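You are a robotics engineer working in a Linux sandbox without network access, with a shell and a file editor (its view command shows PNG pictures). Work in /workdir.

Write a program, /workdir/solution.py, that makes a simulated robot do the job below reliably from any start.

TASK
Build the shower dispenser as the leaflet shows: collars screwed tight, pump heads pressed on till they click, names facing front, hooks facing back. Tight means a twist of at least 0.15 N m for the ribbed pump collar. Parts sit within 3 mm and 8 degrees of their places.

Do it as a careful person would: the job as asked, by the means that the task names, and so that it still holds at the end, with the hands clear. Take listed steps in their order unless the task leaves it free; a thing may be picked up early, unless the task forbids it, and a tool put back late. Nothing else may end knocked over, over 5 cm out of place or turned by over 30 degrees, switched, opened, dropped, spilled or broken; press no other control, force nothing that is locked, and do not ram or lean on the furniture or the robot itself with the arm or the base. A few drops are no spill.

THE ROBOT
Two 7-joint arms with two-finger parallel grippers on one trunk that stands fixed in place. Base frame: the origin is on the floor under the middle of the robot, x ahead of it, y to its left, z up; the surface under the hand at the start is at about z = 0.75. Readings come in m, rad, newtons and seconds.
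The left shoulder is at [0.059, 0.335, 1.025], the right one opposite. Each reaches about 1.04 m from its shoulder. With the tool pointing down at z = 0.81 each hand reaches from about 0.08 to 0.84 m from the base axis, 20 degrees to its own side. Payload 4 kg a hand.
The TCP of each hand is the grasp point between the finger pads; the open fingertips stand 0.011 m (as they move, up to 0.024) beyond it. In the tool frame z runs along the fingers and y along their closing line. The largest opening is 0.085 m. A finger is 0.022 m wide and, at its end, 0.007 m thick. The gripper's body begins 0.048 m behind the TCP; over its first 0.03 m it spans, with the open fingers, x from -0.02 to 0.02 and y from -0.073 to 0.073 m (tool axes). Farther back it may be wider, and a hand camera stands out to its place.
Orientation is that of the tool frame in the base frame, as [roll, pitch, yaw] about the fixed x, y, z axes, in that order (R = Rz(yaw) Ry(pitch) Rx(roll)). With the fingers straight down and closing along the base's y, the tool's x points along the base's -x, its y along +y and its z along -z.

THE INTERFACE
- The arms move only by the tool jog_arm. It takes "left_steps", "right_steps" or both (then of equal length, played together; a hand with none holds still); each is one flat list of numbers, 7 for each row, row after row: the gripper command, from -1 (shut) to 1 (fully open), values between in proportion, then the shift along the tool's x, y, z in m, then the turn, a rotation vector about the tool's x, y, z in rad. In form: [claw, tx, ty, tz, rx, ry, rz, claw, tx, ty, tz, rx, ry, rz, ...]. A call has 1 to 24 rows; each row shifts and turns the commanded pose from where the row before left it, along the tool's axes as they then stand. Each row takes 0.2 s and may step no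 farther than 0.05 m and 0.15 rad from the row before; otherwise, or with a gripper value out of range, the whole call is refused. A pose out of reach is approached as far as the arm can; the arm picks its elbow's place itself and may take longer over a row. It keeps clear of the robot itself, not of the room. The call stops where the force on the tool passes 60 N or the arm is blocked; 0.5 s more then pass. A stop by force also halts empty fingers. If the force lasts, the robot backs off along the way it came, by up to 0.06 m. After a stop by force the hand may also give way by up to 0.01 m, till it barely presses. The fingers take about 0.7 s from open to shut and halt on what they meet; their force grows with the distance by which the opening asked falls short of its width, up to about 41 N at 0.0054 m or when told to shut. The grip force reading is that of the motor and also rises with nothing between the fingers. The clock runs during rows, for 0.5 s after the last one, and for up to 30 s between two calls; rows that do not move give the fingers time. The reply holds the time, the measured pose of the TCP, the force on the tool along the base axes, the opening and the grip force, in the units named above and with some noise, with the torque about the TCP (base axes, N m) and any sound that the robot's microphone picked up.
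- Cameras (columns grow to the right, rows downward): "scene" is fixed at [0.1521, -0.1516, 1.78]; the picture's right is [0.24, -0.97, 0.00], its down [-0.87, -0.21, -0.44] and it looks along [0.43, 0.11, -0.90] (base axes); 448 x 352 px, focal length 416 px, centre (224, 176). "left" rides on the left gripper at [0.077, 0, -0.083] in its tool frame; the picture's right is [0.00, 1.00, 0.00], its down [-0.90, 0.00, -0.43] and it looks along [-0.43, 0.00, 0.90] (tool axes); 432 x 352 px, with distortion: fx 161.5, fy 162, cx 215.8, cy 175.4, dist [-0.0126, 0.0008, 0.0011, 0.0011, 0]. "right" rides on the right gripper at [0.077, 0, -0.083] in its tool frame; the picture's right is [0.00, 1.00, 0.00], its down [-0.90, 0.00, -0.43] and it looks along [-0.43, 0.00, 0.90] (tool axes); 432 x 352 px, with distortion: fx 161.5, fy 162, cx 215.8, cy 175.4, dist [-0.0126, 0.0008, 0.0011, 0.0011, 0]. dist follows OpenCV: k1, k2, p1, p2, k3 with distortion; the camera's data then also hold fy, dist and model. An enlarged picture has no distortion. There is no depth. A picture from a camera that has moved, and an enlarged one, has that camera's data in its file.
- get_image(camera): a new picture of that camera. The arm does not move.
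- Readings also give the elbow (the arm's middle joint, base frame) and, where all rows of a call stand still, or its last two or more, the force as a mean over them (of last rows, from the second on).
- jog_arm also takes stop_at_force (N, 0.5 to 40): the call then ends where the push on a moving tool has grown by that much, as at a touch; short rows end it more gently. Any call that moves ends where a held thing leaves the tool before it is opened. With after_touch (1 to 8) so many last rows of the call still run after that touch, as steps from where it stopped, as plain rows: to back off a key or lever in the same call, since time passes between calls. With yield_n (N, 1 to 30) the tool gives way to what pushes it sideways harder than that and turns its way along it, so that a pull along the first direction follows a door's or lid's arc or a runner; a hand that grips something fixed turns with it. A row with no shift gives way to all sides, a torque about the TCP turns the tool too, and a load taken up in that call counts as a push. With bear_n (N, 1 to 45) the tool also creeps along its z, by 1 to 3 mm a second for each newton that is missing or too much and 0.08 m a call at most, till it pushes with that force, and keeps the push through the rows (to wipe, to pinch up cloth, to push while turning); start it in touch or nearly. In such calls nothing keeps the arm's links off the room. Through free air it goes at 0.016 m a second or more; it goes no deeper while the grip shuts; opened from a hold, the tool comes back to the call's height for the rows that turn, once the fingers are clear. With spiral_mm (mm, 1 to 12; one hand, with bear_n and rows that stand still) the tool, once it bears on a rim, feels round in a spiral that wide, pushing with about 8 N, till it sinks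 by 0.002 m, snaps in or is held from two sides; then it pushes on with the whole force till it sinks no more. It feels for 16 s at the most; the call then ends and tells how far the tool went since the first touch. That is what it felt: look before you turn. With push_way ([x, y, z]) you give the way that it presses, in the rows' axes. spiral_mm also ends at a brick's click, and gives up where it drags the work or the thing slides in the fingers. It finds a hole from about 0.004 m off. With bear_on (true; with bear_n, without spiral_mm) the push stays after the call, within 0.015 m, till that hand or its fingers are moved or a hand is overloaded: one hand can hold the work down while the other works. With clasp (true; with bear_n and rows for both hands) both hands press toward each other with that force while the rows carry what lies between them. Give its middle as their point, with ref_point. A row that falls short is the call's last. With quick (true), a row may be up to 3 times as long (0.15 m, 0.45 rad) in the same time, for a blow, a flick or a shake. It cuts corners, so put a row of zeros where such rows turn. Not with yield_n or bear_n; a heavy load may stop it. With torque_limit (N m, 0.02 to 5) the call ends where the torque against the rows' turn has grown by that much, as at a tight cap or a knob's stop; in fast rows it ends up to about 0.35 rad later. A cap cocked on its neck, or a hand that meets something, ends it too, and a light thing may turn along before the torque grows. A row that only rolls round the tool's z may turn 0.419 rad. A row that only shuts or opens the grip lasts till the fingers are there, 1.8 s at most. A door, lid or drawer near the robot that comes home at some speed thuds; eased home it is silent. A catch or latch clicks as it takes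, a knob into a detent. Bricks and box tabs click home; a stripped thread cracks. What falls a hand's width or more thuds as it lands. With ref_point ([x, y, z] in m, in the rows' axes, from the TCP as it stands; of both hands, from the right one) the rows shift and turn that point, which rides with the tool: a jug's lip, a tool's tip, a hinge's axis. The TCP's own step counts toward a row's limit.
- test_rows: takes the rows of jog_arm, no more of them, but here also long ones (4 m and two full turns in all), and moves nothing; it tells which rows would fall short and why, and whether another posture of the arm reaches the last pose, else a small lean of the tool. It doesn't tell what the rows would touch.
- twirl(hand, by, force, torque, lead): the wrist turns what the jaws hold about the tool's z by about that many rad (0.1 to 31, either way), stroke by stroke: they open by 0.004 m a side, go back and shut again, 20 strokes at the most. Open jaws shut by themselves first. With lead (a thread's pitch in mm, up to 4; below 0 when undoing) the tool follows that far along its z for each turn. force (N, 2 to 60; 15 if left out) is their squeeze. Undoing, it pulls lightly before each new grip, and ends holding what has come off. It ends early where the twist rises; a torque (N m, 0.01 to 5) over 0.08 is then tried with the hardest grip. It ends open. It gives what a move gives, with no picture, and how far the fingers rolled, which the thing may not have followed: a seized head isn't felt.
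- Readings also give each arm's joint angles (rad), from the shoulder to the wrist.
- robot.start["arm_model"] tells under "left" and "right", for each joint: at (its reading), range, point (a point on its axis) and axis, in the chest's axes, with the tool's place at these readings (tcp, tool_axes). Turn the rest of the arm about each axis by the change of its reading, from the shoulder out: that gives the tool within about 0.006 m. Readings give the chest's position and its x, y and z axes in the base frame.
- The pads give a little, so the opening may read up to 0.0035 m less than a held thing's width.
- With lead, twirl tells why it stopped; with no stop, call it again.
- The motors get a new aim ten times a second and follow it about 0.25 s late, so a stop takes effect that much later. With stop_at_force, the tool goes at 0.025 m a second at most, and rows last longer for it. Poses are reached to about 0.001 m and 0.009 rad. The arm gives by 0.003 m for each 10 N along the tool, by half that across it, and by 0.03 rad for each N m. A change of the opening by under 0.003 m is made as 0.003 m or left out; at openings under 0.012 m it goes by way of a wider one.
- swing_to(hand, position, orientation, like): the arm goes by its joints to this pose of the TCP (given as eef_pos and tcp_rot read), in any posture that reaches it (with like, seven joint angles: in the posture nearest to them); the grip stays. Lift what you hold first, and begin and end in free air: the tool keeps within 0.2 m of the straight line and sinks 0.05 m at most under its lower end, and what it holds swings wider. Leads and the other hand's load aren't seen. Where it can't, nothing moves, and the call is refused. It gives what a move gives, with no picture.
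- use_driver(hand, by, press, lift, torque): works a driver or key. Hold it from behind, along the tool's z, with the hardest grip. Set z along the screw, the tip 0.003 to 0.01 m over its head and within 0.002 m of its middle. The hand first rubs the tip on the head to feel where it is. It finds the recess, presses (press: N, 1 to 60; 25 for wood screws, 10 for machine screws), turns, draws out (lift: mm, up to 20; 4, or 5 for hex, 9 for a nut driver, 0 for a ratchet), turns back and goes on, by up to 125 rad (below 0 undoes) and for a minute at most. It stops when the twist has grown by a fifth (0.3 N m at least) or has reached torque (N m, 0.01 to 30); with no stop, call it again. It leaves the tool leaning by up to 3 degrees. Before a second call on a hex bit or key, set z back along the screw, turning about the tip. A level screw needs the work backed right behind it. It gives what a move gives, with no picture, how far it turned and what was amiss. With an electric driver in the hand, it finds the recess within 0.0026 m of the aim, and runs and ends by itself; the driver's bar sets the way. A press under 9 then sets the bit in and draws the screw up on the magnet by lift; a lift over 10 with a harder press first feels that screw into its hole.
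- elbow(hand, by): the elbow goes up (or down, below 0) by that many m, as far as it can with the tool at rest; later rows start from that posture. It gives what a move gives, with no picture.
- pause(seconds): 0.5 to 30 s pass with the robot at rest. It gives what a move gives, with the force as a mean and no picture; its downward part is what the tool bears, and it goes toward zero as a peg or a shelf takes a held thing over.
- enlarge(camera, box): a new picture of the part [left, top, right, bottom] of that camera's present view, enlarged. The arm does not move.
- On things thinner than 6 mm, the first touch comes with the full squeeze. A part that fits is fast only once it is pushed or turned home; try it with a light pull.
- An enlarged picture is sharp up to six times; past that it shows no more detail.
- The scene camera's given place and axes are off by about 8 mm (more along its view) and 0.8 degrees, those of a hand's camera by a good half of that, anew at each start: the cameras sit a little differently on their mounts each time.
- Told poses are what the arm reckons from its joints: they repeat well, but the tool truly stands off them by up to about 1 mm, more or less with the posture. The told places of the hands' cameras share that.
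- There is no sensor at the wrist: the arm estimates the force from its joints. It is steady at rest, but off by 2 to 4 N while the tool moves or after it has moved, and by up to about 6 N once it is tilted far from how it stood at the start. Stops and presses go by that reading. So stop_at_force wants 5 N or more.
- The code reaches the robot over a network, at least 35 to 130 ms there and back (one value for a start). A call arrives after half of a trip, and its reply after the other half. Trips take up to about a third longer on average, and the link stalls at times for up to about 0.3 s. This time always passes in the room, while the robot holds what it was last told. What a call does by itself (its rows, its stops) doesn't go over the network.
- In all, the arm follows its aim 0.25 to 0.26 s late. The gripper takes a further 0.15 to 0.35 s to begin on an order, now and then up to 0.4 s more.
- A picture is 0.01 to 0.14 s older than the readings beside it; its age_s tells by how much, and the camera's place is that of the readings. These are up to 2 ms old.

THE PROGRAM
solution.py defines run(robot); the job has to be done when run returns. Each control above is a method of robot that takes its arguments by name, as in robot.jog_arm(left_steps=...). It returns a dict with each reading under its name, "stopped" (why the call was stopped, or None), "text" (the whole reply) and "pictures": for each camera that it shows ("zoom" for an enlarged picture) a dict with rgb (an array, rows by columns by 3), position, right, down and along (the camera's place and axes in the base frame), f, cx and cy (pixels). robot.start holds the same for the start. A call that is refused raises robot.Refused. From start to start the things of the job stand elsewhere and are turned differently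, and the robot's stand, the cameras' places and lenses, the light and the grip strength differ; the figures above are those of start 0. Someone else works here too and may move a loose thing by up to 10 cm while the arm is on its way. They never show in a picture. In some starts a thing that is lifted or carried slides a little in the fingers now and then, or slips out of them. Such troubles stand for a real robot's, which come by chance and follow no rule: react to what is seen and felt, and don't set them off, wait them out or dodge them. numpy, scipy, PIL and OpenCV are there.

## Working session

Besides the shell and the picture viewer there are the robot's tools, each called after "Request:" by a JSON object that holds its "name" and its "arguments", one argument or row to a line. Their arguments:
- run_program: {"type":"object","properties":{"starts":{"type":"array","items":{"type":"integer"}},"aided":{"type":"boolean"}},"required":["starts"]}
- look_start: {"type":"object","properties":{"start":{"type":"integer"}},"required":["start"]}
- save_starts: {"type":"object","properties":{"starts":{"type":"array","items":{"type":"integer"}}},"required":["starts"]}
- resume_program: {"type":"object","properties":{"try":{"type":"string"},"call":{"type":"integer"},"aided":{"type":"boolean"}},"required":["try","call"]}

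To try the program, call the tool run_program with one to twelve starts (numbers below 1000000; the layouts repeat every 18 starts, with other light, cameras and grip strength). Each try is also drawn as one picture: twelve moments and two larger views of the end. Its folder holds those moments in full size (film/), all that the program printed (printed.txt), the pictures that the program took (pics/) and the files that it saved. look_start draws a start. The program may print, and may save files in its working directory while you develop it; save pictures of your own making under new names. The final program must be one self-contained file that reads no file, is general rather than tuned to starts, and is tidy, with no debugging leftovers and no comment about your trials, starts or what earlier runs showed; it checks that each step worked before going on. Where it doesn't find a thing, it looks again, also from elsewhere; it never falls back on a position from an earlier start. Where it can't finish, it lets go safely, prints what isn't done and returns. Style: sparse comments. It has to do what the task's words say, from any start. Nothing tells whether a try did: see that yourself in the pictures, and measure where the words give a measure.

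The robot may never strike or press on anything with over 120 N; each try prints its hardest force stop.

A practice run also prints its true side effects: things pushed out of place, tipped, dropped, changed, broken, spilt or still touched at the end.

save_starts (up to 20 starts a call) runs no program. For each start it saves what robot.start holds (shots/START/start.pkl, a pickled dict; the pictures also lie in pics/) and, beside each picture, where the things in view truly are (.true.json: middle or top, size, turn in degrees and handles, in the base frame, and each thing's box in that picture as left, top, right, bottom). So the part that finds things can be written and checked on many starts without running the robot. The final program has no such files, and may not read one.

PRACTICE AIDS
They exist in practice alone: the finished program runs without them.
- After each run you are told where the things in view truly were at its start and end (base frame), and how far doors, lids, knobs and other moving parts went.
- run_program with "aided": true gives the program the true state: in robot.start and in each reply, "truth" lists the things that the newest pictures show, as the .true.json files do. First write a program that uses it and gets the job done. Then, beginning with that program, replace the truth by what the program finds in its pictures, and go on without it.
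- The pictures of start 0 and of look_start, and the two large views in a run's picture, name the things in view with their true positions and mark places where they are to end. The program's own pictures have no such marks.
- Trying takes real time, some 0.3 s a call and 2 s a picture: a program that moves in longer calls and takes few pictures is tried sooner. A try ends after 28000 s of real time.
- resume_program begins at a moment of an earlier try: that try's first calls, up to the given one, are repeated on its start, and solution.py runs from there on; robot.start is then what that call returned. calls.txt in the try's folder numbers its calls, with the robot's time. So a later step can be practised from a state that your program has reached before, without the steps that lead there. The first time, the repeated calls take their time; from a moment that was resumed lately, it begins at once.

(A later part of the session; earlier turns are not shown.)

```bash
cd /workdir; sed -n 1,75p runs/025_start135/log.txt | cut -c1-235; grep " mount \[" runs/024_start135/log.txt
```

```text
16/6  > jog_arm 5 [ 529.9 -136.2  818. ] w0.0 F [0.5, 0.9, -0.4] ['touch']
18/7 calibrate -> None
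18/7 mount [-0.8  7.5 -0.2  1.3  6.7  1.2] base [541.8 -25.8 794.2|-0.0 0.0 0.1]
20/8 read_leaflet -> (orange green blue)
20/8 *survey r [ 351.8 -595.8] [ 811.8 -135.8] t=35
39/17  spot 5.7s (pump[439.6 -214.6 762.6|0.1 0.3 0.0]q0.75 pump[439.8 -294.7 763.0|-0.2 0.1 -0.0]q0.68 pump[440.2 -374.4 762.7|0.1 0.1 0.0]q0.66 pump[579.4 -308.3 762.2|0.2 -0.2 -0.0]q0.23 pump[599.6 -214.4 762.5|-0.2 0.1 -0.0]q0.23)
39/17  spot 11.9s (hook[664.7 -334.4 762.0|0.2 3.1 1.2]q0.63 hook[665.0 -254.5 761.7|-0.2 2.9 -1.3]q0.62 hook[741.7 -220.1 761.0|-1.5 3.3 -2.4]q0.58 hook[360.6 -582.2 761.5|5.6 3.1 90.1]q0.52 hook[721.1 -193.5 761.2|1.7 3.4 -179.0]q0.2
39/17  spot 5.5s (collar[590.3 -294.4 760.2|-0.0 0.0 -0.0]q0.67 collar[590.1 -214.4 760.4|0.0 0.0 0.0]q0.64 collar[590.5 -374.6 760.7|-0.0 0.0 -0.0]q0.63 collar[516.7 -216.6 760.6|-0.0 0.0 -0.0]q0.27 collar[516.5 -293.9 760.6|0.0 0.0 0
39/17  spot 20.2s (pump head[520.0 -214.6 761.4|-0.0 0.1 -0.2]q0.63 pump head[520.2 -294.5 761.0|-0.0 0.0 -0.7]q0.60 pump head[520.3 -374.5 761.5|-0.0 0.2 -0.3]q0.60 pump head[725.0 -213.7 760.2|-0.0 0.0 -96.6]q0.29 pump head[593.7 -21
54/22  > jog_arm 5 [531.9  85.4 830.1] w0.0 F [1.6, -0.1, -0.9] ['touch']
56/23 calibrate -> None
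56/23 mount [  0.4   9.5 -16.9  11.6  -8.4  -2.6] base [543.0 -25.0 806.3|-0.0 -0.0 0.0]
56/23 *survey l [353.  85.] [813. 545.] t=121
75/32  spot 8.3s (orange bottle[587.7 390.7 773.2|-0.1 0.2 70.1]q0.68 orange bottle[741.7 105.4 762.3|-0.6 -0.1 79.0]q0.04)
75/32  spot 8.8s (green bottle[670.1 157.6 773.4|-0.2 0.2 83.8]q0.60 green bottle[713.9 188.5 786.4|169.7 87.4 87.3]q0.07 green bottle[738.2 83.9 771.6|-0.1 -1.8 -0.0]q0.04)
75/32  spot 10.4s (blue bottle[699.0 259.8 773.5|-0.2 -0.2 36.4]q0.64 blue bottle[749.6 188.4 786.5|-159.6 87.1 -35.0]q0.11 blue bottle[441.1 203.5 793.4|-0.4 88.3 78.5]q0.01)
75/32  spot 2.8s (orange name plate[455.9 154.5 774.3|-0.5 -0.1 0.2]q0.56 orange name plate[740.3 109.2 774.2|-0.2 0.0 1.6]q0.06 orange name plate[447.5 181.5 774.1|-0.1 -0.5 90.2]q0.06 orange name plate[566.6 395.3 774.4|0.0 0.2 161.0
75/32  spot 3.1s (green name plate[455.8 315.2 774.3|0.1 -0.1 0.2]q0.55 green name plate[735.6 88.5 774.3|0.1 -0.1 171.2]q0.03 green name plate[707.0 148.8 774.4|-0.5 -0.3 -0.0]q0.00 green name plate[668.1 132.2 774.4|-0.1 -0.2 81.2]q0
75/32  spot 3.6s (blue name plate[456.0 234.8 774.1|-0.4 -0.2 -0.0]q0.61 blue name plate[726.2 254.7 774.3|-0.1 -0.6 131.8]q0.00 blue name plate[696.1 270.6 774.3|-0.0 -0.0 132.0]q0.00 blue name plate[720.4 284.7 774.4|0.2 -0.2 74.1]q0
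75/32  spot 5.0s (neck seal[535.6 315.0 782.1|-0.0 0.0 -0.0]q0.73 neck seal[535.7 235.0 782.0|-0.0 0.0 -0.0]q0.72 neck seal[535.9 155.0 782.0|0.0 0.0 0.0]q0.71 neck seal[450.6 169.5 782.4|-0.0 -0.0 0.0]q0.24 neck seal[452.4 329.8 781.6
75/32 *mount_part l name plate -1 t=146
75/32  *make_ready l blue name plate[456.0 234.8 774.1|-0.4 -0.2 -0.0]q0.61 t=146
75/32  *pick l blue name plate[456.0 234.8 774.1|-0.4 -0.2 -0.0]q0.61 t=146
78/33   look_closely blue name plate[455.9 234.8 774.7|-0.2 -0.5 -0.0]q0.85 -> None
78/33      true-est blue name plate [ -0.8   0.1 -12.8] yaw -90.0 tilt 0
84/34   LIH blue name plate q0.84 [0.0 -0.3 43.1|180.0 -0.1 -180.0] w40.1
84/34      true-est blue name plate [ -1.2  -0.3 -12.6] yaw -90.0 tilt 0
84/34  *put l -1 t=189
87/35    base True q0.93 [543.3 -25.2 806.3|-0.0 0.0 0.0]
88/36    LIH blue name plate q0.83 [-0.3 -0.4 43.0|-180.0 -0.1 -179.9] w40.1
88/36       true-est blue name plate [ -0.9   0.4 -13.4] yaw -90.0 tilt 0
88/36   seat [496.3 -93.2 778.3|-0.0 0.0 0.0]
91/36    > jog_arm 6 [495.8 -92.9 822. ] w40.1 F [0.6, 0.2, 0.8] ['touch']
91/36   lower_in over 0.7 off [-0.1 -0. ]
94/37   inspect blue name plate[495.9 -93.5 778.3|0.0 -0.0 0.1]q0.86 -> True
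94/37      true-est blue name plate [ -0.9   0.5 -12.4] yaw -90.0 tilt 0
94/37 *mount_part l name plate 0 t=205
94/37  *make_ready l green name plate[455.8 315.2 774.3|0.1 -0.1 0.2]q0.55 t=205
94/37  *pick l green name plate[455.8 315.2 774.3|0.1 -0.1 0.2]q0.55 t=205
97/38   look_closely green name plate[455.9 314.8 774.7|-0.0 -0.5 0.0]q0.85 -> None
97/38      true-est green name plate [ -0.8   0.2 -12.8] yaw -90.0 tilt 0
103/39   LIH green name plate q0.81 [0.8 -0.7 43.4|-179.9 -0.2 -179.8] w40.1
103/39      true-est green name plate [ -0.8   0.8 -12.5] yaw -90.0 tilt 0
103/39  *put l 0 t=219
105/40    base True q0.92 [543.0 -25.0 806.3|-0.0 0.0 0.0]
106/41    LIH green name plate q0.81 [0.6 -0.3 43.1|-179.9 -0.2 -179.7] w40.1
106/41       true-est green name plate [ -1.7   0.2 -12.4] yaw -90.0 tilt 0
106/41   seat [496.0 -25.0 778.3|-0.0 0.0 0.0]
109/41    > jog_arm 6 [496.5 -24.3 821.9] w40.1 F [2.8, 1.5, -1.1] ['touch']
109/41   lower_in over 0.5 off [0.3 0.3]
112/42   inspect green name plate[496.3 -25.1 778.3|-0.1 -0.0 -0.1]q0.85 -> True
112/42      true-est green name plate [ -1.3   1.1 -12.4] yaw -90.0 tilt 0
112/42 *mount_part l name plate 1 t=232
112/42  *make_ready l orange name plate[455.9 154.5 774.3|-0.5 -0.1 0.2]q0.56 t=232
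112/42  *pick l orange name plate[455.9 154.5 774.3|-0.5 -0.1 0.2]q0.56 t=232
115/43   look_closely orange name plate[455.9 154.8 774.9|-0.1 -0.5 -0.0]q0.85 -> None
115/43      true-est orange name plate [ -0.8   0.1 -13. ] yaw -90.0 tilt 0
123/43   !! pick the orange name plate isn't gripped w52.8 [454.6 155.5 851.2|-179.9 0.4 -179.9]
124/43  *search l name plate orange [454.6 155.5 851.2] 0.2050 t=251
124/43   *survey l [314.6  15.5] [594.6 295.5] 0.2050 name plate t=251
135/47    spot 23.4s (orange name plate[454.8 168.9 794.6|98.6 0.4 1.1]q0.44 orange name plate[452.2 242.5 764.2|4.6 7.2 1.2]q0.31 orange name plate[457.0 297.6 771.3|-0.2 0.2 -0.0]q0.16 orange name plate[485.6 151.8 764.5|-6.9 -90.0 5
135/47   *survey l [ 353. -185.] [813. 545.] 0.2050 name plate t=265
165/62    spot 40.3s (orange name plate[459.6 164.7 782.8|90.0 0.0 3.3]q0.22 orange name plate[459.8 231.1 764.2|4.9 -1.7 -0.7]q0.21 orange name plate[459.7 322.2 764.0|3.4 -1.7 -0.8]q0.16 orange name plate[727.0 -72.3 774.0|111.2 90.0
165/62  TRUE [('orange name plate', array([455., 154., 786.]), -91.0, 24), ('green name plate', array([495., -25., 784.]), -90.0, 0), ('blue name plate', array([495., -93., 784.]), -90.0, 0)]
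165/62  LOOSE []
165/62  *search l name plate orange [703.7 472.2 977.7] 0.2200 t=329
165/62   *survey l [563.7 332.2] [843.7 612.2] 0.2200 name plate t=329
173/66    spot 17.5s (orange name plate[592.7 413.9 774.9|-0.0 -0.0 70.7]q0.00 orange name plate[579.4 368.8 774.3|0.0 0.0 70.6]q0.00 orange name plate[608.4 374.1 774.5|-0.1 0.1 152.3]q0.00 orange name plate[580.6 375.0 774.0|-72.0 90
173/66   *survey l [ 353. -185.] [813. 545.] 0.2200 name plate t=369
203/81    spot 42.9s (orange name plate[455.3 230.9 770.6|5.3 -5.7 -0.3]q0.28 orange name plate[456.6 341.6 785.0|93.3 -0.3 -0.7]q0.16 orange name plate[762.7 -72.2 774.1|9.4 -90.0 -9.3]q0.15 orange name plate[760.2 97.4 774.3|-0.0 -0.
203/81  TRUE [('orange name plate', array([455., 154., 786.]), -91.0, 24), ('green name plate', array([495., -25., 784.]), -90.0, 0), ('blue name plate', array([495., -93., 784.]), -90.0, 0)]
203/81  LOOSE []
203/81  *search l name plate orange [703.7 471.9 992.2] 0.2350 t=428
203/81   *survey l [563.7 331.9] [843.7 611.9] 0.2350 name plate t=428
211/85    spot 16.4s (orange name plate[577.2 370.2 774.3|-0.1 0.0 70.9]q0.00 orange name plate[608.6 375.4 774.5|-0.2 0.1 153.0]q0.00 orange name plate[593.1 414.2 774.1|-0.0 -0.0 70.6]q0.00 orange name plate[612.3 388.1 774.0|94.7 90
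19/8 mount [-0.7  7.2 -0.1  0.1  6.6  2.4] base [541.9 -25.8 794.2|-0.0 -0.0 -0.0]
57/24 mount [ 0.7  4.7 -5.7 13.3 -7.8 -1.9] base [543.0 -25.0 794.1|-0.0 0.0 0.0]
```

```bash
cd /workdir; grep -n -A32 "DROP collar" runs/025_start142/log.txt | cut -c1-330 | grep -v true-est | head -40; echo; grep -n -B12 -A3 "met something" runs/025_start135/log.txt | cut -c1-300 | grep -v true-est | head -50
```

```text
373:734/251    DROP collar row 8 of 18 [558.2 -174.2 875.0|-0.3 -0.1 -0.1]
374-734/251    !! aim_at the collar has slipped out w46.4 [559.0 -174.4 901.2|-179.9 0.0 179.9]
375-734/251   !! put the collar has slipped out w46.4 [559.0 -174.4 901.2|-179.9 0.0 179.9]
376-735/251  *search r collar None [ 559.  -174.4  901.2] 0.2050 t=1602
377-735/251   *survey r [ 419.  -314.4] [699.  -34.4] 0.2050 collar t=1602
378-744/255    spot 12.2s (collar[569.5 -235.2 777.0|180.0 0.0 -0.0]q0.74 collar[653.3 -298.6 775.5|0.1 90.0 0.2]q0.44 collar[448.2 -267.2 769.9|0.4 88.7 -174.3]q0.43 collar[487.8 -195.3 772.2|0.0 87.9 -0.2]q0.31 collar[482.7 -261.8 776.9|-180.0 -0.0 -0.0]q0.30)
379-744/255  TRUE [('ribbed pump collar', array([ 590., -265.,  769.]), -90.0, 0)]
380-744/255  LOOSE [('collar[588.7 -424.6 759.8|0.1 0.2 0.0]q0.64', array([ 588.8, -424.6,  768.5])), ('collar[569.5 -235.2 777.0|180.0 0.0 -0.0]q0.74', array([ 569.5, -235.2,  768.2]))]
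381-744/255  *make_ready r collar[569.5 -235.2 777.0|180.0 0.0 -0.0]q0.74 t=1613
382-744/255   *pick r collar[569.5 -235.2 777.0|180.0 0.0 -0.0]q0.74 180 t=1613
383-746/256    look_closely collar[569.2 -235.0 777.0|180.0 -0.0 -0.0]q0.71 -> None
385-749/257    look_closely collar[569.0 -234.7 777.5|179.9 -0.1 0.0]q0.80 -> None
387-755/258    LIH collar q0.74 [-0.2 -0.6 9.1|-0.5 0.0 120.2] w32.8
389-755/258   *put_down r None t=1641
390-755/258    free_place None -> ([657.2 -209.7 777.0|180.0 0.0 -30.0] R)
391-757/259    LIH collar q0.68 [-0.2 -1.2 9.0|-0.5 0.0 120.2] w32.8
393-759/259    > jog_arm 5 [ 659.5 -208.3  786.6] w32.8 F [0.6, 0.5, 0.9] ['touch']
394-761/259   *pick r collar[658.3 -208.4 777.0|180.0 0.0 -30.0]q0.68 140 t=1652
395-763/260    look_closely collar[658.4 -208.7 777.1|-180.0 -0.0 -30.0]q0.73 -> None
397-767/261    look_closely collar[658.3 -208.2 777.1|179.9 -0.1 -30.0]q0.75 -> None
399-773/262    LIH collar q0.78 [-2.1 -1.3 12.8|35.6 -18.6 114.2] w32.8
401-773/262   *put_down r None t=1672
402-773/262    free_place None -> ([423.5 -74.7 775.7|-90.0 30.0 -90.0] R)
403-776/263    LIH collar q0.58 [-6.6 -1.2 16.4|35.7 -18.7 114.2] w32.8
405-778/263    > jog_arm 5 [415.  -76.2 787.2] w32.8 F [2.6, 0.0, 2.9] ['touch']

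397-866/299    !! pick the hook isn't where it was w36.9 [658.7 -115.2 898.2|-179.8 -0.2 -180.0]
398-866/299   !! make_ready the hook isn't where it was w36.9 [658.7 -115.2 898.2|-179.8 -0.2 -180.0]
399-867/299  *search r hook None [ 658.7 -115.2  898.2] 0.2200 t=1849
400-867/299   *survey r [ 518.7 -255.2] [798.7  24.8] 0.2200 hook t=1849
401-876/303    spot 77.3s (hook[669.1 -59.6 767.9|-90.1 0.1 -179.8]q0.63 hook[666.4 -256.1 771.7|-1.7 2.0 1.0]q0.49 hook[733.4 -90.6 765.1|89.3 -89.9 0.9]q0.47 hook[720.6 -131.3 768.7|-90.0 -0.0 0.6]q0.46 hook[715.3 53.4 768.6|90.0 -0.1 0.3]q0.44)
402-876/303  TRUE [('hanging hook', array([ 680., -255.,  814.]), -90.0, 4), ('hanging hook', array([ 657., -114.,  767.]), -90.0, 90)]
403-876/303  LOOSE [('hook[669.1 -59.6 767.9|-90.1 0.1 -179.8]q0.63', array([ 657.3, -113.6,  767.9]))]
404-876/303  *make_ready r hook[669.1 -59.6 767.9|-90.1 0.1 -179.8]q0.63 t=1861
405-876/303   *pick r hook[669.1 -59.6 767.9|-90.1 0.1 -179.8]q0.63 40 t=1861
406-878/304    look_closely hook[669.4 -59.8 767.4|-90.0 0.2 -179.8]q0.69 -> None
408-883/304    > jog_arm  [ 667.3 -203.1  841.4] w40.1 F [-0.4, 0.2, 1.2] ['stopped in row 2 (right hand): the force on the tool passed its limit at 79 N (the readings are from after the stop); the commanded pose is now the measured one']
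409:883/304    !! pick the right arm met something w40.1 [667.3 -203.1 841.4|175.3 -46.2 93.8]
410:883/304   !! make_ready the right arm met something w40.1 [667.3 -203.1 841.4|175.3 -46.2 93.8]
411-884/304  *search r hook None [ 667.3 -203.1  841.4] 0.2350 t=1906
412-884/304   *survey r [ 527.3 -343.1] [807.3 -63.1] 0.2350 hook t=1906
413-896/308  TRUE [('hanging hook', array([ 680., -258.,  814.]), -90.0, 6), ('hanging hook', array([ 657., -114.,  767.]), -90.0, 90)]
414-896/308  LOOSE [('hook[669.5 -59.7 767.0|-89.9 0.4 180.0]q0.60', array([ 657.5, -113.7,  766.9]))]
415-896/308  *make_ready r hook[669.5 -59.7 767.0|-89.9 0.4 180.0]q0.60 t=1924
416-896/308   *pick r hook[669.5 -59.7 767.0|-89.9 0.4 180.0]q0.60 40 t=1924
417-898/309    look_closely hook[669.9 -60.3 766.5|-89.9 0.5 -179.9]q0.72 -> None
419-903/309    > jog_arm  [ 667.2 -203.2  842.2] w40.1 F [-0.9, 0.1, 2.4] ['stopped in row 2 (right hand): the force on the tool passed its limit at 72 N (the readings are from after the stop); the commanded pose is now the measured one']
420:903/309    !! pick the right arm met something w40.1 [667.2 -203.2 842.2|174.8 -46.1 93.8]
421:903/309   !! make_ready the right arm met something w40.1 [667.2 -203.2 842.2|174.8 -46.1 93.8]
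422-904/309  *search r hook None [ 667.2 -203.2  842.2] 0.1900 t=1940
423-904/309   *survey r [ 527.2 -343.2] [807.2 -63.2] 0.1900 hook t=1940
424-916/313  TRUE [('hanging hook', array([ 680., -258.,  814.]), -90.0, 6), ('hanging hook', array([ 657., -114.,  767.]), -90.0, 90)]
425-916/313  LOOSE [('hook[669.7 -59.7 766.5|-89.8 0.6 179.9]q0.63', array([ 657.6, -113.7,  766.5]))]
426-916/313  *make_ready r hook[669.7 -59.7 766.5|-89.8 0.6 179.9]q0.63 t=1958
427-916/313   *pick r hook[669.7 -59.7 766.5|-89.8 0.6 179.9]q0.63 40 t=1958
428-918/314    look_closely hook[669.8 -60.1 766.1|-89.8 0.7 -179.9]q0.73 -> None
430-923/314    > jog_arm  [ 666.4 -202.   841.5] w40.5 F [-1.2, 0.8, 2.6] ['stopped in row 2 (right hand): the force on the tool passed its limit at 72 N (the readings are from after the stop); the commanded pose is now the measured one']
431:923/314    !! pick the right arm met something w40.5 [666.4 -202.0 841.5|175.2 -46.0 93.7]
432:923/314   !! make_ready the right arm met something w40.5 [666.4 -202.0 841.5|175.2 -46.0 93.7]
433-924/314  !! mount_part practice cap w37.6 [666.5 -200.7 842.4|175.6 -47.3 93.5]
```

```bash
cd /workdir && wc -l src/*.py && cat src/a_geometry.py && cat src/d_hand.py
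```

```text
  180 src/a_geometry.py
  162 src/b_parts.py
  379 src/c_vision.py
  192 src/d_hand.py
  756 src/e_job.py
 1669 total
"""Builds the shower dispenser. Things are found by fitting their edges to hand-camera pictures."""
import functools
import itertools

import cv2
import numpy as np
from scipy.ndimage import uniform_filter
from scipy.optimize import least_squares
from scipy.spatial.distance import cdist
from scipy.spatial.transform import Rotation

MM = 0.001
DEG = np.pi / 180
X, Y, Z = np.eye(3)
DOWN = np.diag([-1.0, 1.0, -1.0])


class Trouble(Exception):
    """The job can't go on."""


class Lost(Trouble):
    """A step went amiss; the part may be looked for and taken again."""


class Slipped(Lost):
    """The held part has left the fingers."""


def turn(vector):
    return cv2.Rodrigues(np.asarray(vector, float))[0]


def turn_vector(matrix):
    return Rotation.from_matrix(matrix).as_rotvec()


def frame(place=(0, 0, 0), axes=np.eye(3)):
    pose = np.eye(4)
    pose[:3, :3], pose[:3, 3] = axes, place
    return pose


def shifted(pose, by):
    return frame(pose[:3, 3] + by, pose[:3, :3])


def inverse(pose):
    return frame(-pose[:3, :3].T @ pose[:3, 3], pose[:3, :3].T)


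def apply(pose, points):
    return np.asarray(points, float) @ pose[:3, :3].T + pose[:3, 3]


def unit(v):
    return v / np.maximum(np.linalg.norm(v, axis=-1, keepdims=True), 1e-12)


def wrap(angle, period=2 * np.pi):
    return (angle + period / 2) % period - period / 2


def angle_between(a, b):
    return np.arccos(np.clip(unit(a) @ unit(b), -1, 1))


def swing(a, b):
    """The shortest turn that takes direction a to direction b."""
    return turn(unit(np.cross(a, b)) * angle_between(a, b))


def heading(axes):
    return np.arctan2(axes[1, 0], axes[0, 0])


def downward(place, yaw=0.0):
    return frame(place, turn(Z * yaw) @ DOWN)


def square_grid(span, step, heights=(0,)):
    steps = np.arange(-span, span + step / 2, step)
    return np.array(list(itertools.product(steps, steps, heights)))


def best_of(options):
    """The tuple that starts with the highest score."""
    return max(options, key=lambda option: option[0])


class Shape:
    """Convex solids and the edges they show, given in mm.

    boxes: (x0, x1, y0, y1, z0, z1); cones: (r0, z0, r1, z1); rings: (r, z); frames: (x0, x1, y0, y1, z);
    lines: pairs of points; fillers: boxes that hide things but show no edges of their own.
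    """

    def __init__(self, boxes=(), cones=(), rings=(), frames=(), lines=(), fillers=(), spacing=2.0):
        self.spacing = spacing
        self.cones = np.reshape(cones, (-1, 4)) * MM
        lines = list(lines)
        for x0, x1, y0, y1, z0, z1 in boxes:
            frames = [*frames, (x0, x1, y0, y1, z0), (x0, x1, y0, y1, z1)]
            lines += [((x, y, z0), (x, y, z1)) for x in (x0, x1) for y in (y0, y1)]
        for x0, x1, y0, y1, z in frames:
            lines += [((x, y0, z), (x, y1, z)) for x in (x0, x1)] + [((x0, y, z), (x1, y, z)) for y in (y0, y1)]
        edges = [self.along(np.multiply(a, MM), np.multiply(b, MM)) for a, b in lines]
        for r, z in rings:
            a = np.linspace(0, 2 * np.pi, 4 * max(3, round(1.6 * r / spacing)), endpoint=False)
            edges.append(np.c_[r * MM * np.cos(a), r * MM * np.sin(a), z * MM + 0 * a, -np.sin(a), np.cos(a), 0 * a])
        self.edges = np.vstack(edges) if edges else np.zeros((0, 6))

        self.solids = []
        for box in np.reshape([*boxes, *fillers], (-1, 6)) * MM:
            self.solids.append((np.vstack([-np.eye(3), np.eye(3)]), np.r_[-box[::2], box[1::2]]))
        a = np.linspace(0, 2 * np.pi, 16, endpoint=False)
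        for r0, z0, r1, z1 in self.cones:
            sides = unit(np.c_[np.cos(a), np.sin(a), 0 * a + (r0 - r1) / (z1 - z0)])
            reach = 0.98 * r0 * np.hypot(*sides[0, :2]) + sides[:, 2] * z0
            self.solids.append((np.vstack([sides, -Z, Z]), np.r_[reach, -z0, z1]))

        self.cloud = np.vstack([self.edges[:, :3]] + [self.outline(d)[:, :3] for d in (X, Y)])
        if len(self.cloud):
            self.middle = (self.cloud.min(0) + self.cloud.max(0)) / 2
            self.radius = np.linalg.norm(self.cloud - self.middle, axis=1).max()

    def along(self, a, b):
        length = np.linalg.norm(b - a)
        n = max(1, round(length / (self.spacing * MM)))
        return np.c_[a + np.outer((np.arange(n) + 0.5) / n, b - a), np.tile((b - a) / length, (n, 1))]

    def outline(self, eye):
        edges = [np.zeros((0, 6))]
        distance, bearing = np.hypot(*eye[:2]) + 1e-9, np.arctan2(eye[1], eye[0])
        for r0, z0, r1, z1 in self.cones:
            cosine = (r0 + (r1 - r0) * (eye[2] - z0) / (z1 - z0)) / distance
            if abs(cosine) < 1:
                for a in bearing + np.arccos(cosine) * np.array([-1, 1]):
                    out = np.array([np.cos(a), np.sin(a), 0])
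                    edges.append(self.along(r0 * out + z0 * Z, r1 * out + z1 * Z))
        return np.vstack(edges)

    def hides(self, points, eye, margin=-0.15 * MM):
        hidden = np.zeros(len(points), bool)
        for normals, offsets in self.solids:
            room = offsets + margin - points @ normals.T
            rate = (eye - points) @ normals.T
            at = room / np.where(abs(rate) < 1e-12, 1e-12, rate)
            enter = np.where(rate <= -1e-12, at, 0).max(1).clip(0)
            hidden |= enter < np.where(rate > -1e-12, at, 1).min(1).clip(None, 1)
        return hidden

    def gap(self, points):
        """About how far each point is outside the shape."""
        return np.min([(points @ normals.T - offsets).max(1) for normals, offsets in self.solids], axis=0)

    def seen_from(self, eye):
        edges = np.vstack([self.edges, self.outline(eye)])
        return edges[~self.hides(edges[:, :3], eye)]


def finger_reach(opening):
    return np.interp(opening / MM, [0, 15, 30, 50, 70, 85], [24, 24.5, 23.6, 21, 16.1, 11]) * MM


def gripper_boxes(opening):
    inner, tip = opening / MM / 2, finger_reach(opening) / MM
    half = [(-11, 11, inner, inner + 7, tip - 38, tip), (-8, 8, inner + 7, inner + 14, tip - 38, tip - 7),
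            (-14, 14, inner + 2, inner + 24, tip - 52, tip - 36),
            (-20, 20, inner + 4, max(inner + 31, 58), -80, tip - 48)]
    mirrored = [(x0, x1, -y1, -y0, z0, z1) for x0, x1, y0, y1, z0, z1 in half]
    return half + mirrored + [(-20, 20, -40, 40, -98, -48)]


@functools.lru_cache(maxsize=32)
def gripper(opening, sweep=0):
    """The hand with its camera and wrist, and the room that they sweep on a way in of so many mm."""
    behind = [(-56, -20, -20, 20, -120, -83), (38, 101, -17, 17, -128, -81), (35, 78, -50, 50, -172, -138),
              (-38, 38, -38, 38, -320, -96)]
    return Shape(boxes=np.subtract(gripper_boxes(opening) + behind, (0, 0, 0, 0, sweep, 0)), spacing=8)


class Link:
    """The robot and its newest readings."""

    def __init__(self, robot):
        self.robot, self.readings, self.heard = robot, robot.start, ""

    def do(self, control, **arguments):
        self.readings = getattr(self.robot, control)(**arguments)
        self.heard += str(self.readings.get("heard", ""))
        return self.readings


class Hand:
    CAMERA = frame([0.077, 0, -0.083], np.array([[0, -0.903, -0.430], [1, 0, 0], [0, -0.430, 0.903]]))
    WRIST = 0.3095  # from the tool back to the wrist
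    FOLDED, REACH = 0.24, 0.734  # from the shoulder to the wrist

    def __init__(self, link, name):
        self.link, self.name, self.side = link, name, 1 if name == "left" else -1
        self.shoulder, self.mount = np.array([0.06, 0.33 * self.side, 1.025]), np.zeros(6)
        self.aim, self.claw = self.pose, 1.0
        self.base = None  # the base's pose as this hand's camera and arm have it
        self.part = self.hold = None  # what it holds, and that part's pose in the tool frame
        self.width = self.gripped = 0.0  # the part's width, and the opening that it was taken with

    def reading(self, key):
        return self.link.readings[f"{self.name}_{key}"]

    @property
    def pose(self):
        axes = Rotation.from_euler("xyz", self.reading("tcp_rot")).as_matrix()
        return frame(self.reading("eef_pos"), axes)

    @property
    def opening(self):
        return self.reading("opening")

    @property
    def load(self):
        return self.pose @ self.hold

    def attitude(self, pose):
        """The tool's lean from straight down, and its yaw counted within the wrist's range."""
        lean = swing(-Z, pose[:3, 2])
        return turn_vector(lean), self.side * 2.35 + wrap(heading(lean.T @ pose[:3, :3] @ DOWN) - self.side * 2.35)

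    def least_yaw(self, place):
        """How far the hand must be turned outward at a place for its last joint to stay in range."""
        x, y, _ = place - self.shoulder
        return np.arctan2(self.side * y, x) - 0.24

    def within_reach(self, pose, spare=0.0):
        """The pose, moved on its level if it is too far from the shoulder or too near."""
        arm = pose[:3, 3] - self.WRIST * pose[:3, 2] - self.shoulder
        far, farthest = np.hypot(*arm[:2]), np.sqrt(max(0, (self.REACH - spare) ** 2 - arm[2] ** 2))
        return shifted(pose, arm * [1, 1, 0] * (np.clip(far, self.FOLDED + spare, farthest) / far - 1))

    def suits(self, pose):
        """Whether the arm and the wrist can take up the pose."""
        lean, yaw = self.attitude(pose)
        least, spare = self.least_yaw(pose[:3, 3]), 0.6 * max(0, np.linalg.norm(lean) - 0.2)
        outward, above = unit((pose[:3, 3] - self.shoulder) * [1, 1, 0]), shifted(pose, 0.06 * Z)
        return (least + spare < self.side * yaw < min(least, 0) + 5.3 - spare and np.linalg.norm(lean) < 58 * DEG
                and pose[:3, 2] @ outward > -0.38 and np.array_equal(self.within_reach(above, 0.01), above))

    def easy(self, place):
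        return downward(place, self.side * max(0, self.least_yaw(place) + 0.3))

    def send(self, poses, **options):
        """Plays the poses as rows. True if the arm was stopped on the way."""
        for first in range(0, len(poses), 24):
            batch, rows, start = poses[first:first + 24], [], self.aim
            for pose in batch:
                step = inverse(self.aim) @ pose
                rows += [self.claw, *step[:3, 3], *turn_vector(step[:3, :3])]
                self.aim = pose
            stopped = self.link.do("jog_arm", **{f"{self.name}_steps": [float(v) for v in rows]}, **options)["stopped"]
            if stopped and self.part and "left the tool" in stopped:
                self.aim = self.pose
                self.lose()
            if stopped:
                way = unit(self.aim[:3, 3] - start[:3, 3])
                on_line = shifted(start, way * (way @ (self.pose[:3, 3] - start[:3, 3])))
                self.aim = on_line if self.near(on_line) else self.pose
                return True
        return False

    def near(self, pose, slack=1.0):
        off = inverse(self.pose) @ pose
        return (np.linalg.norm(off[:3, 3]) < 1.8 * MM * slack
                and np.linalg.norm(turn_vector(off[:3, :3])) < 0.016 * slack)

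    def path(self, targets, step):
        poses, start = [], self.aim
        lean, yaw = self.attitude(start)
        wrist = self.side * (2.5 - self.reading("joint angles")[6])
        yaw = wrist + wrap(yaw - wrist)
        for target in targets:
            new_lean, new_yaw = self.attitude(target)
            way = target[:3, 3] - start[:3, 3]
            angle = np.linalg.norm(new_lean - lean) + abs(new_yaw - yaw)
            n = int(max(1, np.ceil(np.linalg.norm(way) / step), np.ceil(angle / 0.135)))
            for t in np.arange(1, n + 1) / n:
                axes = turn(lean + t * (new_lean - lean)) @ turn(Z * (yaw + t * (new_yaw - yaw))) @ DOWN
                poses.append(frame(start[:3, 3] + t * way, axes))
            start, lean, yaw = target, new_lean, new_yaw
        return poses

    def go(self, *targets, step=0.04):
        """Moves through free air to the last target and comes to rest there."""
        targets = [self.within_reach(target) for target in targets]
        for _ in range(4):
            if self.send(self.path(targets, step) + [targets[-1]] * 2):
                raise Lost(f"the {self.name} arm met something")
            if not self.near(self.aim):
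                self.send([self.aim] * 4)
            if self.near(self.aim):
                return
            self.aim, targets = self.pose, targets[-1:]
        if not self.near(targets[-1], 3):
            raise Lost(f"the {self.name} arm can't reach its place")

    def trim(self, point, place, ways=(1, 1, 0)):
        """Brings a point fixed to the tool to a place. The arm ignores steps much under a millimetre."""
        for tolerance in (0.5 * MM, 1.1 * MM):
            error = (place - apply(self.pose, point)) * ways
            if np.linalg.norm(error) > tolerance:
                self.send([shifted(self.aim, error)] * 2)

    def feel(self, by, force=6, step=2 * MM):
        """Moves till a touch. True if there was one."""
        return self.send(self.path([shifted(self.aim, by)], step), stop_at_force=force)

    def push(self, way, force):
        """Presses straight down. A load bends the arm outward, so past the way to go the aim leans back."""
        there = shifted(self.aim, -way * Z)
        outward = unit((there[:3, 3] - self.shoulder) * [1, 1, 0])
        poses = self.path([there, shifted(there, -0.032 * (Z + 0.15 * outward))], 3 * MM)
        self.send(poses, **({"stop_at_force": force} if force <= 40 else {}))

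    def grip(self, opening):
        self.claw = float(np.clip(opening / 0.0425 - 1, -1, 1))
        self.send([self.aim])

    def take(self, soft=False):
        """Shuts the fingers on something of the expected width, afresh if it squashes and isn't meant to."""
        for _ in range(5):
            self.grip(0)
            self.gripped = self.opening
            if (0.3 * self.width if soft else self.width - 3.5 * MM) < self.gripped < self.width + 3.5 * MM:
                return True
            self.grip(self.width + 12 * MM)
            if not 0.5 * self.width < self.gripped < self.width:
                break
        return False

    def lose(self):
        part, self.part = self.part, None
        raise Slipped(f"the {part} has slipped out")

    def check_grip(self):
        if self.opening < 0.6 * self.gripped:
            self.lose()

    def let_go(self):
        self.part = None
        self.grip(self.width + 9 * MM)

    def sight_pads(self):
        """Corrects the camera's mount sideways by where the shut pads appear."""
        view = self.look(apply(self.pose, PADS.cloud))
        view.fingers = Shape()
        pose = fit(PADS, view.tool, [view], [0.5 * MM, 2 * MM, 0.5 * MM, 0, 0, 0], view.tool[:3, :3], 2 * MM)
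        if support(PADS, pose, [view]) > 0.4:
            self.mount[0] -= (inverse(view.tool) @ pose)[1, 3]

    def look(self, points, border=8 * MM):
        """An enlarged picture that takes in the points."""
        points = np.reshape(points, (-1, 3))
        camera = self.pose @ self.CAMERA @ frame(self.mount[:3], turn(self.mount[3:]))
        local = apply(inverse(camera), points)
        depth = np.maximum(local[:, 2:], 0.02)
        size, f = np.array([432, 352]), 161.5
        low = np.clip(((local[:, :2] - border) / depth).min(0) * f + size / 2, 0, size)
        high = np.clip(((local[:, :2] + border) / depth).max(0) * f + size / 2, 0, size)
        half = size * np.clip(((high - low) / size).max(), 1 / 6, 0.9) / 2
        middle = np.clip((low + high) / 2, half, size - half)
        box = [int(round(v)) for v in (*(middle - half), *(middle + half))]
        picture = self.link.robot.enlarge(camera=self.name, box=box)["pictures"]["zoom"]
        return View(picture, self.mount, self.pose, self.opening)
```

```bash
cd /workdir && cat src/b_parts.py
```

```text
# The base has its origin in the middle of its top, with x to the back; every part has its origin at its foot.
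PITCH = 68
BASE = Shape(
    fillers=[(-30, 30, -128, 128, -34, 0), (-54, -30, -102, 102, -34, -14)],
    frames=[(-30, 30, -128, 128, 0)]
    + [(-23.8, 23.8, y - 23.8, y + 23.8, 0) for y in (-PITCH, 0, PITCH)]
    + [(-49.6, -44.4, y - 20.6, y + 20.6, -14) for y in (-PITCH, 0, PITCH)]
    + [(13.5, 18.5, y - 7.5, y + 7.5, 0) for y in (-113, 113)],
    lines=[((-54, -102, -14), (-54, 102, -14))] + [((-54, y, -14), (-32, y, -14)) for y in (-102, 102)],
    spacing=4)
PLATE = Shape(boxes=[(-1.7, 1.7, -19.9, 19.9, 0.5, 35.7)])
BOTTLE = Shape(
    fillers=[(-22.2, 22.2, -22.2, 22.2, 2, 61), (-18, 18, -18, 18, 61, 67)],
    cones=[(12.2, 73, 12.2, 85)], rings=[(11.4, 85.9), (8.8, 85.9)],
    lines=[((x, y, 3), (x, y, 60)) for x in (-22.4, 22.4) for y in (-22.4, 22.4)]
    + [line for s in (-22.9, 22.9) for z in (1.5, 64)
       for line in (((s, -20, z), (s, 20, z)), ((-20, s, z), (20, s, z)))],
    spacing=2.5)
SEAL = Shape(cones=[(8, 0, 8, 7.2), (11.85, 7.2, 11.85, 10)],
             rings=[(11.85, 10), (6.15, 10), (11.85, 7.2), (7.2, 0), (6, 0)], spacing=1.2)
PUMP = Shape(
    cones=[(2.6, 0, 2.6, 39), (2.6, 39, 5.7, 45), (5.7, 45, 5.7, 72), (12, 72, 12, 74), (7, 74, 7, 90),
           (3.5, 90, 3.5, 104)],
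    rings=[(2.3, 0), (12, 72), (12, 74), (6.8, 90), (2.7, 104.2)], spacing=1.5)
COLLAR = Shape(cones=[(16.1, 0, 16.1, 17.5)], rings=[(16.3, 0), (13.2, 0), (16, 17.5), (7.55, 17.5)], spacing=1.5)
HEAD = Shape(cones=[(10.3, 0, 10.3, 10.5), (10.3, 10.5, 12.4, 15), (12.4, 15, 12.4, 19)],
             boxes=[(-37.2, -12, -4.05, 4.05, 11.7, 17.6)], rings=[(10.3, 0), (4.9, 0), (12.4, 19), (12.4, 15)],
             spacing=1.5)
HOOK = Shape(
    fillers=[(-2, 2, -7, 7, 0, 108), (-2, 26, -7, 7, 105, 108), (23, 26, -7, 7, 84, 108)],
    frames=[(-2, 26, -7, 7, 108), (-2, 2, -7, 7, 0), (23, 26, -7, 7, 84)],
    lines=[line for y in (-7, 7) for line in (
        ((-2, y, 0), (-2, y, 108)), ((2, y, 0), (2, y, 105)), ((2, y, 105), (23, y, 105)),
        ((23, y, 84), (23, y, 105)), ((26, y, 84), (26, y, 108)))])

PADS = Shape(lines=[((11, y, -13.2), (11, y, 12)) for y in (-5.8, 5.8)] + [((11, -5, -13.2), (11, 5, -13.2))], spacing=1)
SHEET = Shape(fillers=[(0, 8, -218, 218, 0, 305)], lines=[((0, -218, z), (0, 218, z)) for z in range(0, 306, 30)],
              spacing=10)
SHEET_IN_BASE = frame([0.186, 0, -0.044], turn(Y * 24 * DEG))

COLOURS = {"orange": (5, 45, 0.5), "green": (85, 165, 0.3), "blue": (190, 245, 0.35)}  # hues, least saturation
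BASE_HEIGHT = 34 * MM
MAT_THICKNESS = 10 * MM


QUARTER, HALF, WHOLE = np.pi / 2, np.pi, 2 * np.pi


class Rest:
    """A way for a part to stand or lie: its origin's height over the mat, its attitude, the holder it stands in."""

    def __init__(self, height, axes=np.eye(3), period=WHOLE, play=0.15, holder=None):
        self.height, self.axes, self.period, self.play = height * MM, axes, period, play * DEG
        self.hidden = holder[2] * MM if holder else -0.05
        self.holder = holder and Shape(boxes=[(-holder[0], holder[0], -holder[1], holder[1], 0, holder[2])])

    def beside_mat(self):
        return Rest((self.height - MAT_THICKNESS) / MM, self.axes, self.period, self.play / DEG)


class Grasp:
    """The tool's pose on a part: fingertips at x and z (mm), slanted from the part's axis and twisted about it."""

    def __init__(self, width, x, z, twist, slant=0, flip=0, centre=0):
        self.width, self.slant = width * MM, slant
        tips = frame([centre * MM, 0, 0], turn(Z * twist * DEG)) @ frame([x * MM, 0, z * MM], turn(Y * slant * DEG))
        self.pose = tips @ downward(finger_reach(self.width) * Z, flip * DEG)


def slanted(width, twists, *places, centre=0):
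    """A grasp from below serves to lay the part on its side, where the camera has to be on top."""
    return [Grasp(width, x, z, twist, slant, flip, centre)
            for slant, x, z in places for twist in twists for flip in ((0,) if 90 < slant < 180 else (0, 180))]


class Kind:
    """In mm: seat is the place in the base, entry how far the part goes in, inside how near its seat it is past
    every rim, hidden how much is then out of sight. Tipped are rests that it may fall into but isn't put down in."""

    def __init__(self, name, shape, period, seat, entry, inside, hidden, grasps, stored=None, standing=None, lying=(),
                 upturned=None, tipped=()):
        self.name, self.shape, self.period, self.grasps = name, shape, period, grasps
        self.seat, self.entry, self.inside, self.hidden = np.multiply(seat, MM), entry * MM, inside * MM, hidden * MM
        self.stored, self.standing, self.lying, self.upturned, self.tipped = stored, standing, lying, upturned, tipped
        self.top = shape.cloud[:, 2].max()

    def rests(self, anyhow):
        """The way that the part is laid out, or every way that it may have come to rest."""
        if not anyhow:
            return [self.stored or self.standing]
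        loose = [rest for rest in (self.standing, *self.lying, self.upturned, *self.tipped) if rest]
        return [rest for rest in (self.stored, *loose, *(rest.beside_mat() for rest in loose)) if rest]

    def leanings(self):
        """Rough rests for a part that is propped up by something."""
        attitudes = [turn(Y * tilt * DEG) @ turn(Z * roll) for tilt in range(18, 163, 18)
                     for roll in np.arange(0, self.period or 0.1, 45 * DEG)]
        return [Rest(-(self.shape.cloud @ axes[2]).min() / MM, axes) for axes in attitudes]


ROUND, SQUARE = range(0, 360, 15), (0, 90, 180, 270)
PLATES = Kind("name plate", PLATE, WHOLE, (-47, 0, -28), 14, 7, 15,
              [Grasp(40, 0, 21, twist) for twist in (0, 180)] + slanted(40, (0, 180), (40, 6.5, 22), (90, -2, 20)),
              stored=Rest(2, period=HALF, play=1, holder=(7, 25, 17)),
              lying=[Rest(1.7, turn(Y * side * QUARTER), HALF) for side in (1, -1)],
              tipped=[Rest(-0.5, period=HALF), Rest(19.9, turn(X * QUARTER), HALF)])
BOTTLES = Kind("bottle", BOTTLE, QUARTER, (0, 0, -26), 26, 13, 27,
               [Grasp(46, 0, 40, twist) for twist in SQUARE] + slanted(46, SQUARE, (40, -8.8, 25.5), (90, -16.5, 34)),
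               standing=Rest(0, period=QUARTER, play=1), lying=[Rest(23, turn(Y * QUARTER), play=2)])
SEALS = Kind("neck seal", SEAL, 0, (0, 0, 53), 7, 5.2, 7,
             [Grasp(23.5, 0, 3.3, twist) for twist in ROUND] + slanted(16, ROUND[::2], (135, -6.8, -2))
             + slanted(23.5, ROUND[::2], (40, -4, 8.5), (80, -7.5, 10), (180, 0, 9)),
             stored=Rest(10, period=0, holder=(7, 7, 10)), standing=Rest(0, period=0),
             lying=[Rest(7.3, turn(Y * 68 * DEG), play=2), Rest(10, turn(Y * 80 * DEG), play=5)],
             upturned=Rest(10, turn(X * HALF), 0))
PUMPS = Kind("pump", PUMP, 0, (0, 0, -9), 72, 40, 71,
             [Grasp(14, 0, 74.9, twist) for twist in ROUND] + slanted(14, (180,), (40, -2.5, 84), (90, -7, 87)),
             stored=Rest(2, period=0, play=0.5, holder=(7, 7, 73)), lying=[Rest(2.6, turn(Y * 82.7 * DEG), play=0.5)])
COLLARS = Kind("collar", COLLAR, 0, (0, 0, 50), 45, 14, -1,
               [Grasp(31.2, 0, 3, twist) for twist in ROUND]
               + slanted(31.2, ROUND[::2], (40, -5, 8.5), (90, -8, 8.8), (140, -5, 9), (180, 0, 14.5)),
               standing=Rest(0, period=0), lying=[Rest(16.2, turn(Y * QUARTER))],
               upturned=Rest(17.5, turn(X * HALF), 0))
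HEADS = Kind("pump head", HEAD, WHOLE, (0, 0, 86), 11, 8.8, -1,
             [Grasp(24.7, 0, 4, side + twist) for side in (0, 180) for twist in (-30, -15, 0, 15, 30)]
             + slanted(24.7, (-30, 0, 30, 150, 180, 210), (40, -3, 9)) + slanted(20.6, (-79, 79), (135, -5.5, 2.2))
             + slanted(49.6, (-79, 79), (40, -1.3, 10), (80, -6.6, 15), centre=-12.6)
             + slanted(24.7, (-30, 0, 30), (180, 0, 17)),
             standing=Rest(0), lying=[Rest(10.2, swing(unit([0.19, side, 0.2]), Z), play=2) for side in (0.96, -0.96)],
             upturned=Rest(19, turn(X * HALF), play=1), tipped=[Rest(4.2, turn(Y * -24 * DEG), play=1)])
HOOKS = Kind("hook", HOOK, WHOLE, (16, 0, -26), 26, 13, 27,
             [Grasp(28, 0, 94, 270, 10, flip, centre=12) for flip in (0, 180)]
             + slanted(28, (90, 270), (40, 3.5, 94), (90, -4.5, 94), centre=12)
             + slanted(14, (0,), (40, 8.5, 96), (90, 4, 99)) + slanted(14, (180,), (35, -12, 96), (80, -16, 99)),
             stored=Rest(1, turn(Y * 3 * DEG), play=1.5, holder=(7, 12, 22)),
             lying=[Rest(7, turn(X * QUARTER)), Rest(7, turn(X * -QUARTER)), Rest(2, turn(Y * -QUARTER)),
                    Rest(1.9, turn(Y * 74 * DEG))])
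# The part that each one goes on, and the height on that part above which it is in sight.
GOES_ON = {SEALS: (BOTTLES, 72 * MM), PUMPS: (SEALS, 7 * MM), COLLARS: (PUMPS, 71 * MM), HEADS: (PUMPS, 78 * MM)}


class Part:
    def __init__(self, kind, pose, rest, quality, colour=None):
        self.kind, self.pose, self.rest, self.quality, self.colour = kind, pose, rest, quality, colour
        self.column = self.in_base = None

    def __str__(self):
        return f"{self.colour} {self.kind.name}" if self.colour else self.kind.name

    @property
    def seated(self):
        return self.in_base is not None

    @property
    def middle(self):
        return apply(self.pose, self.kind.shape.middle)

    @property
    def cloud(self):
        return apply(self.pose, self.kind.shape.cloud)
```

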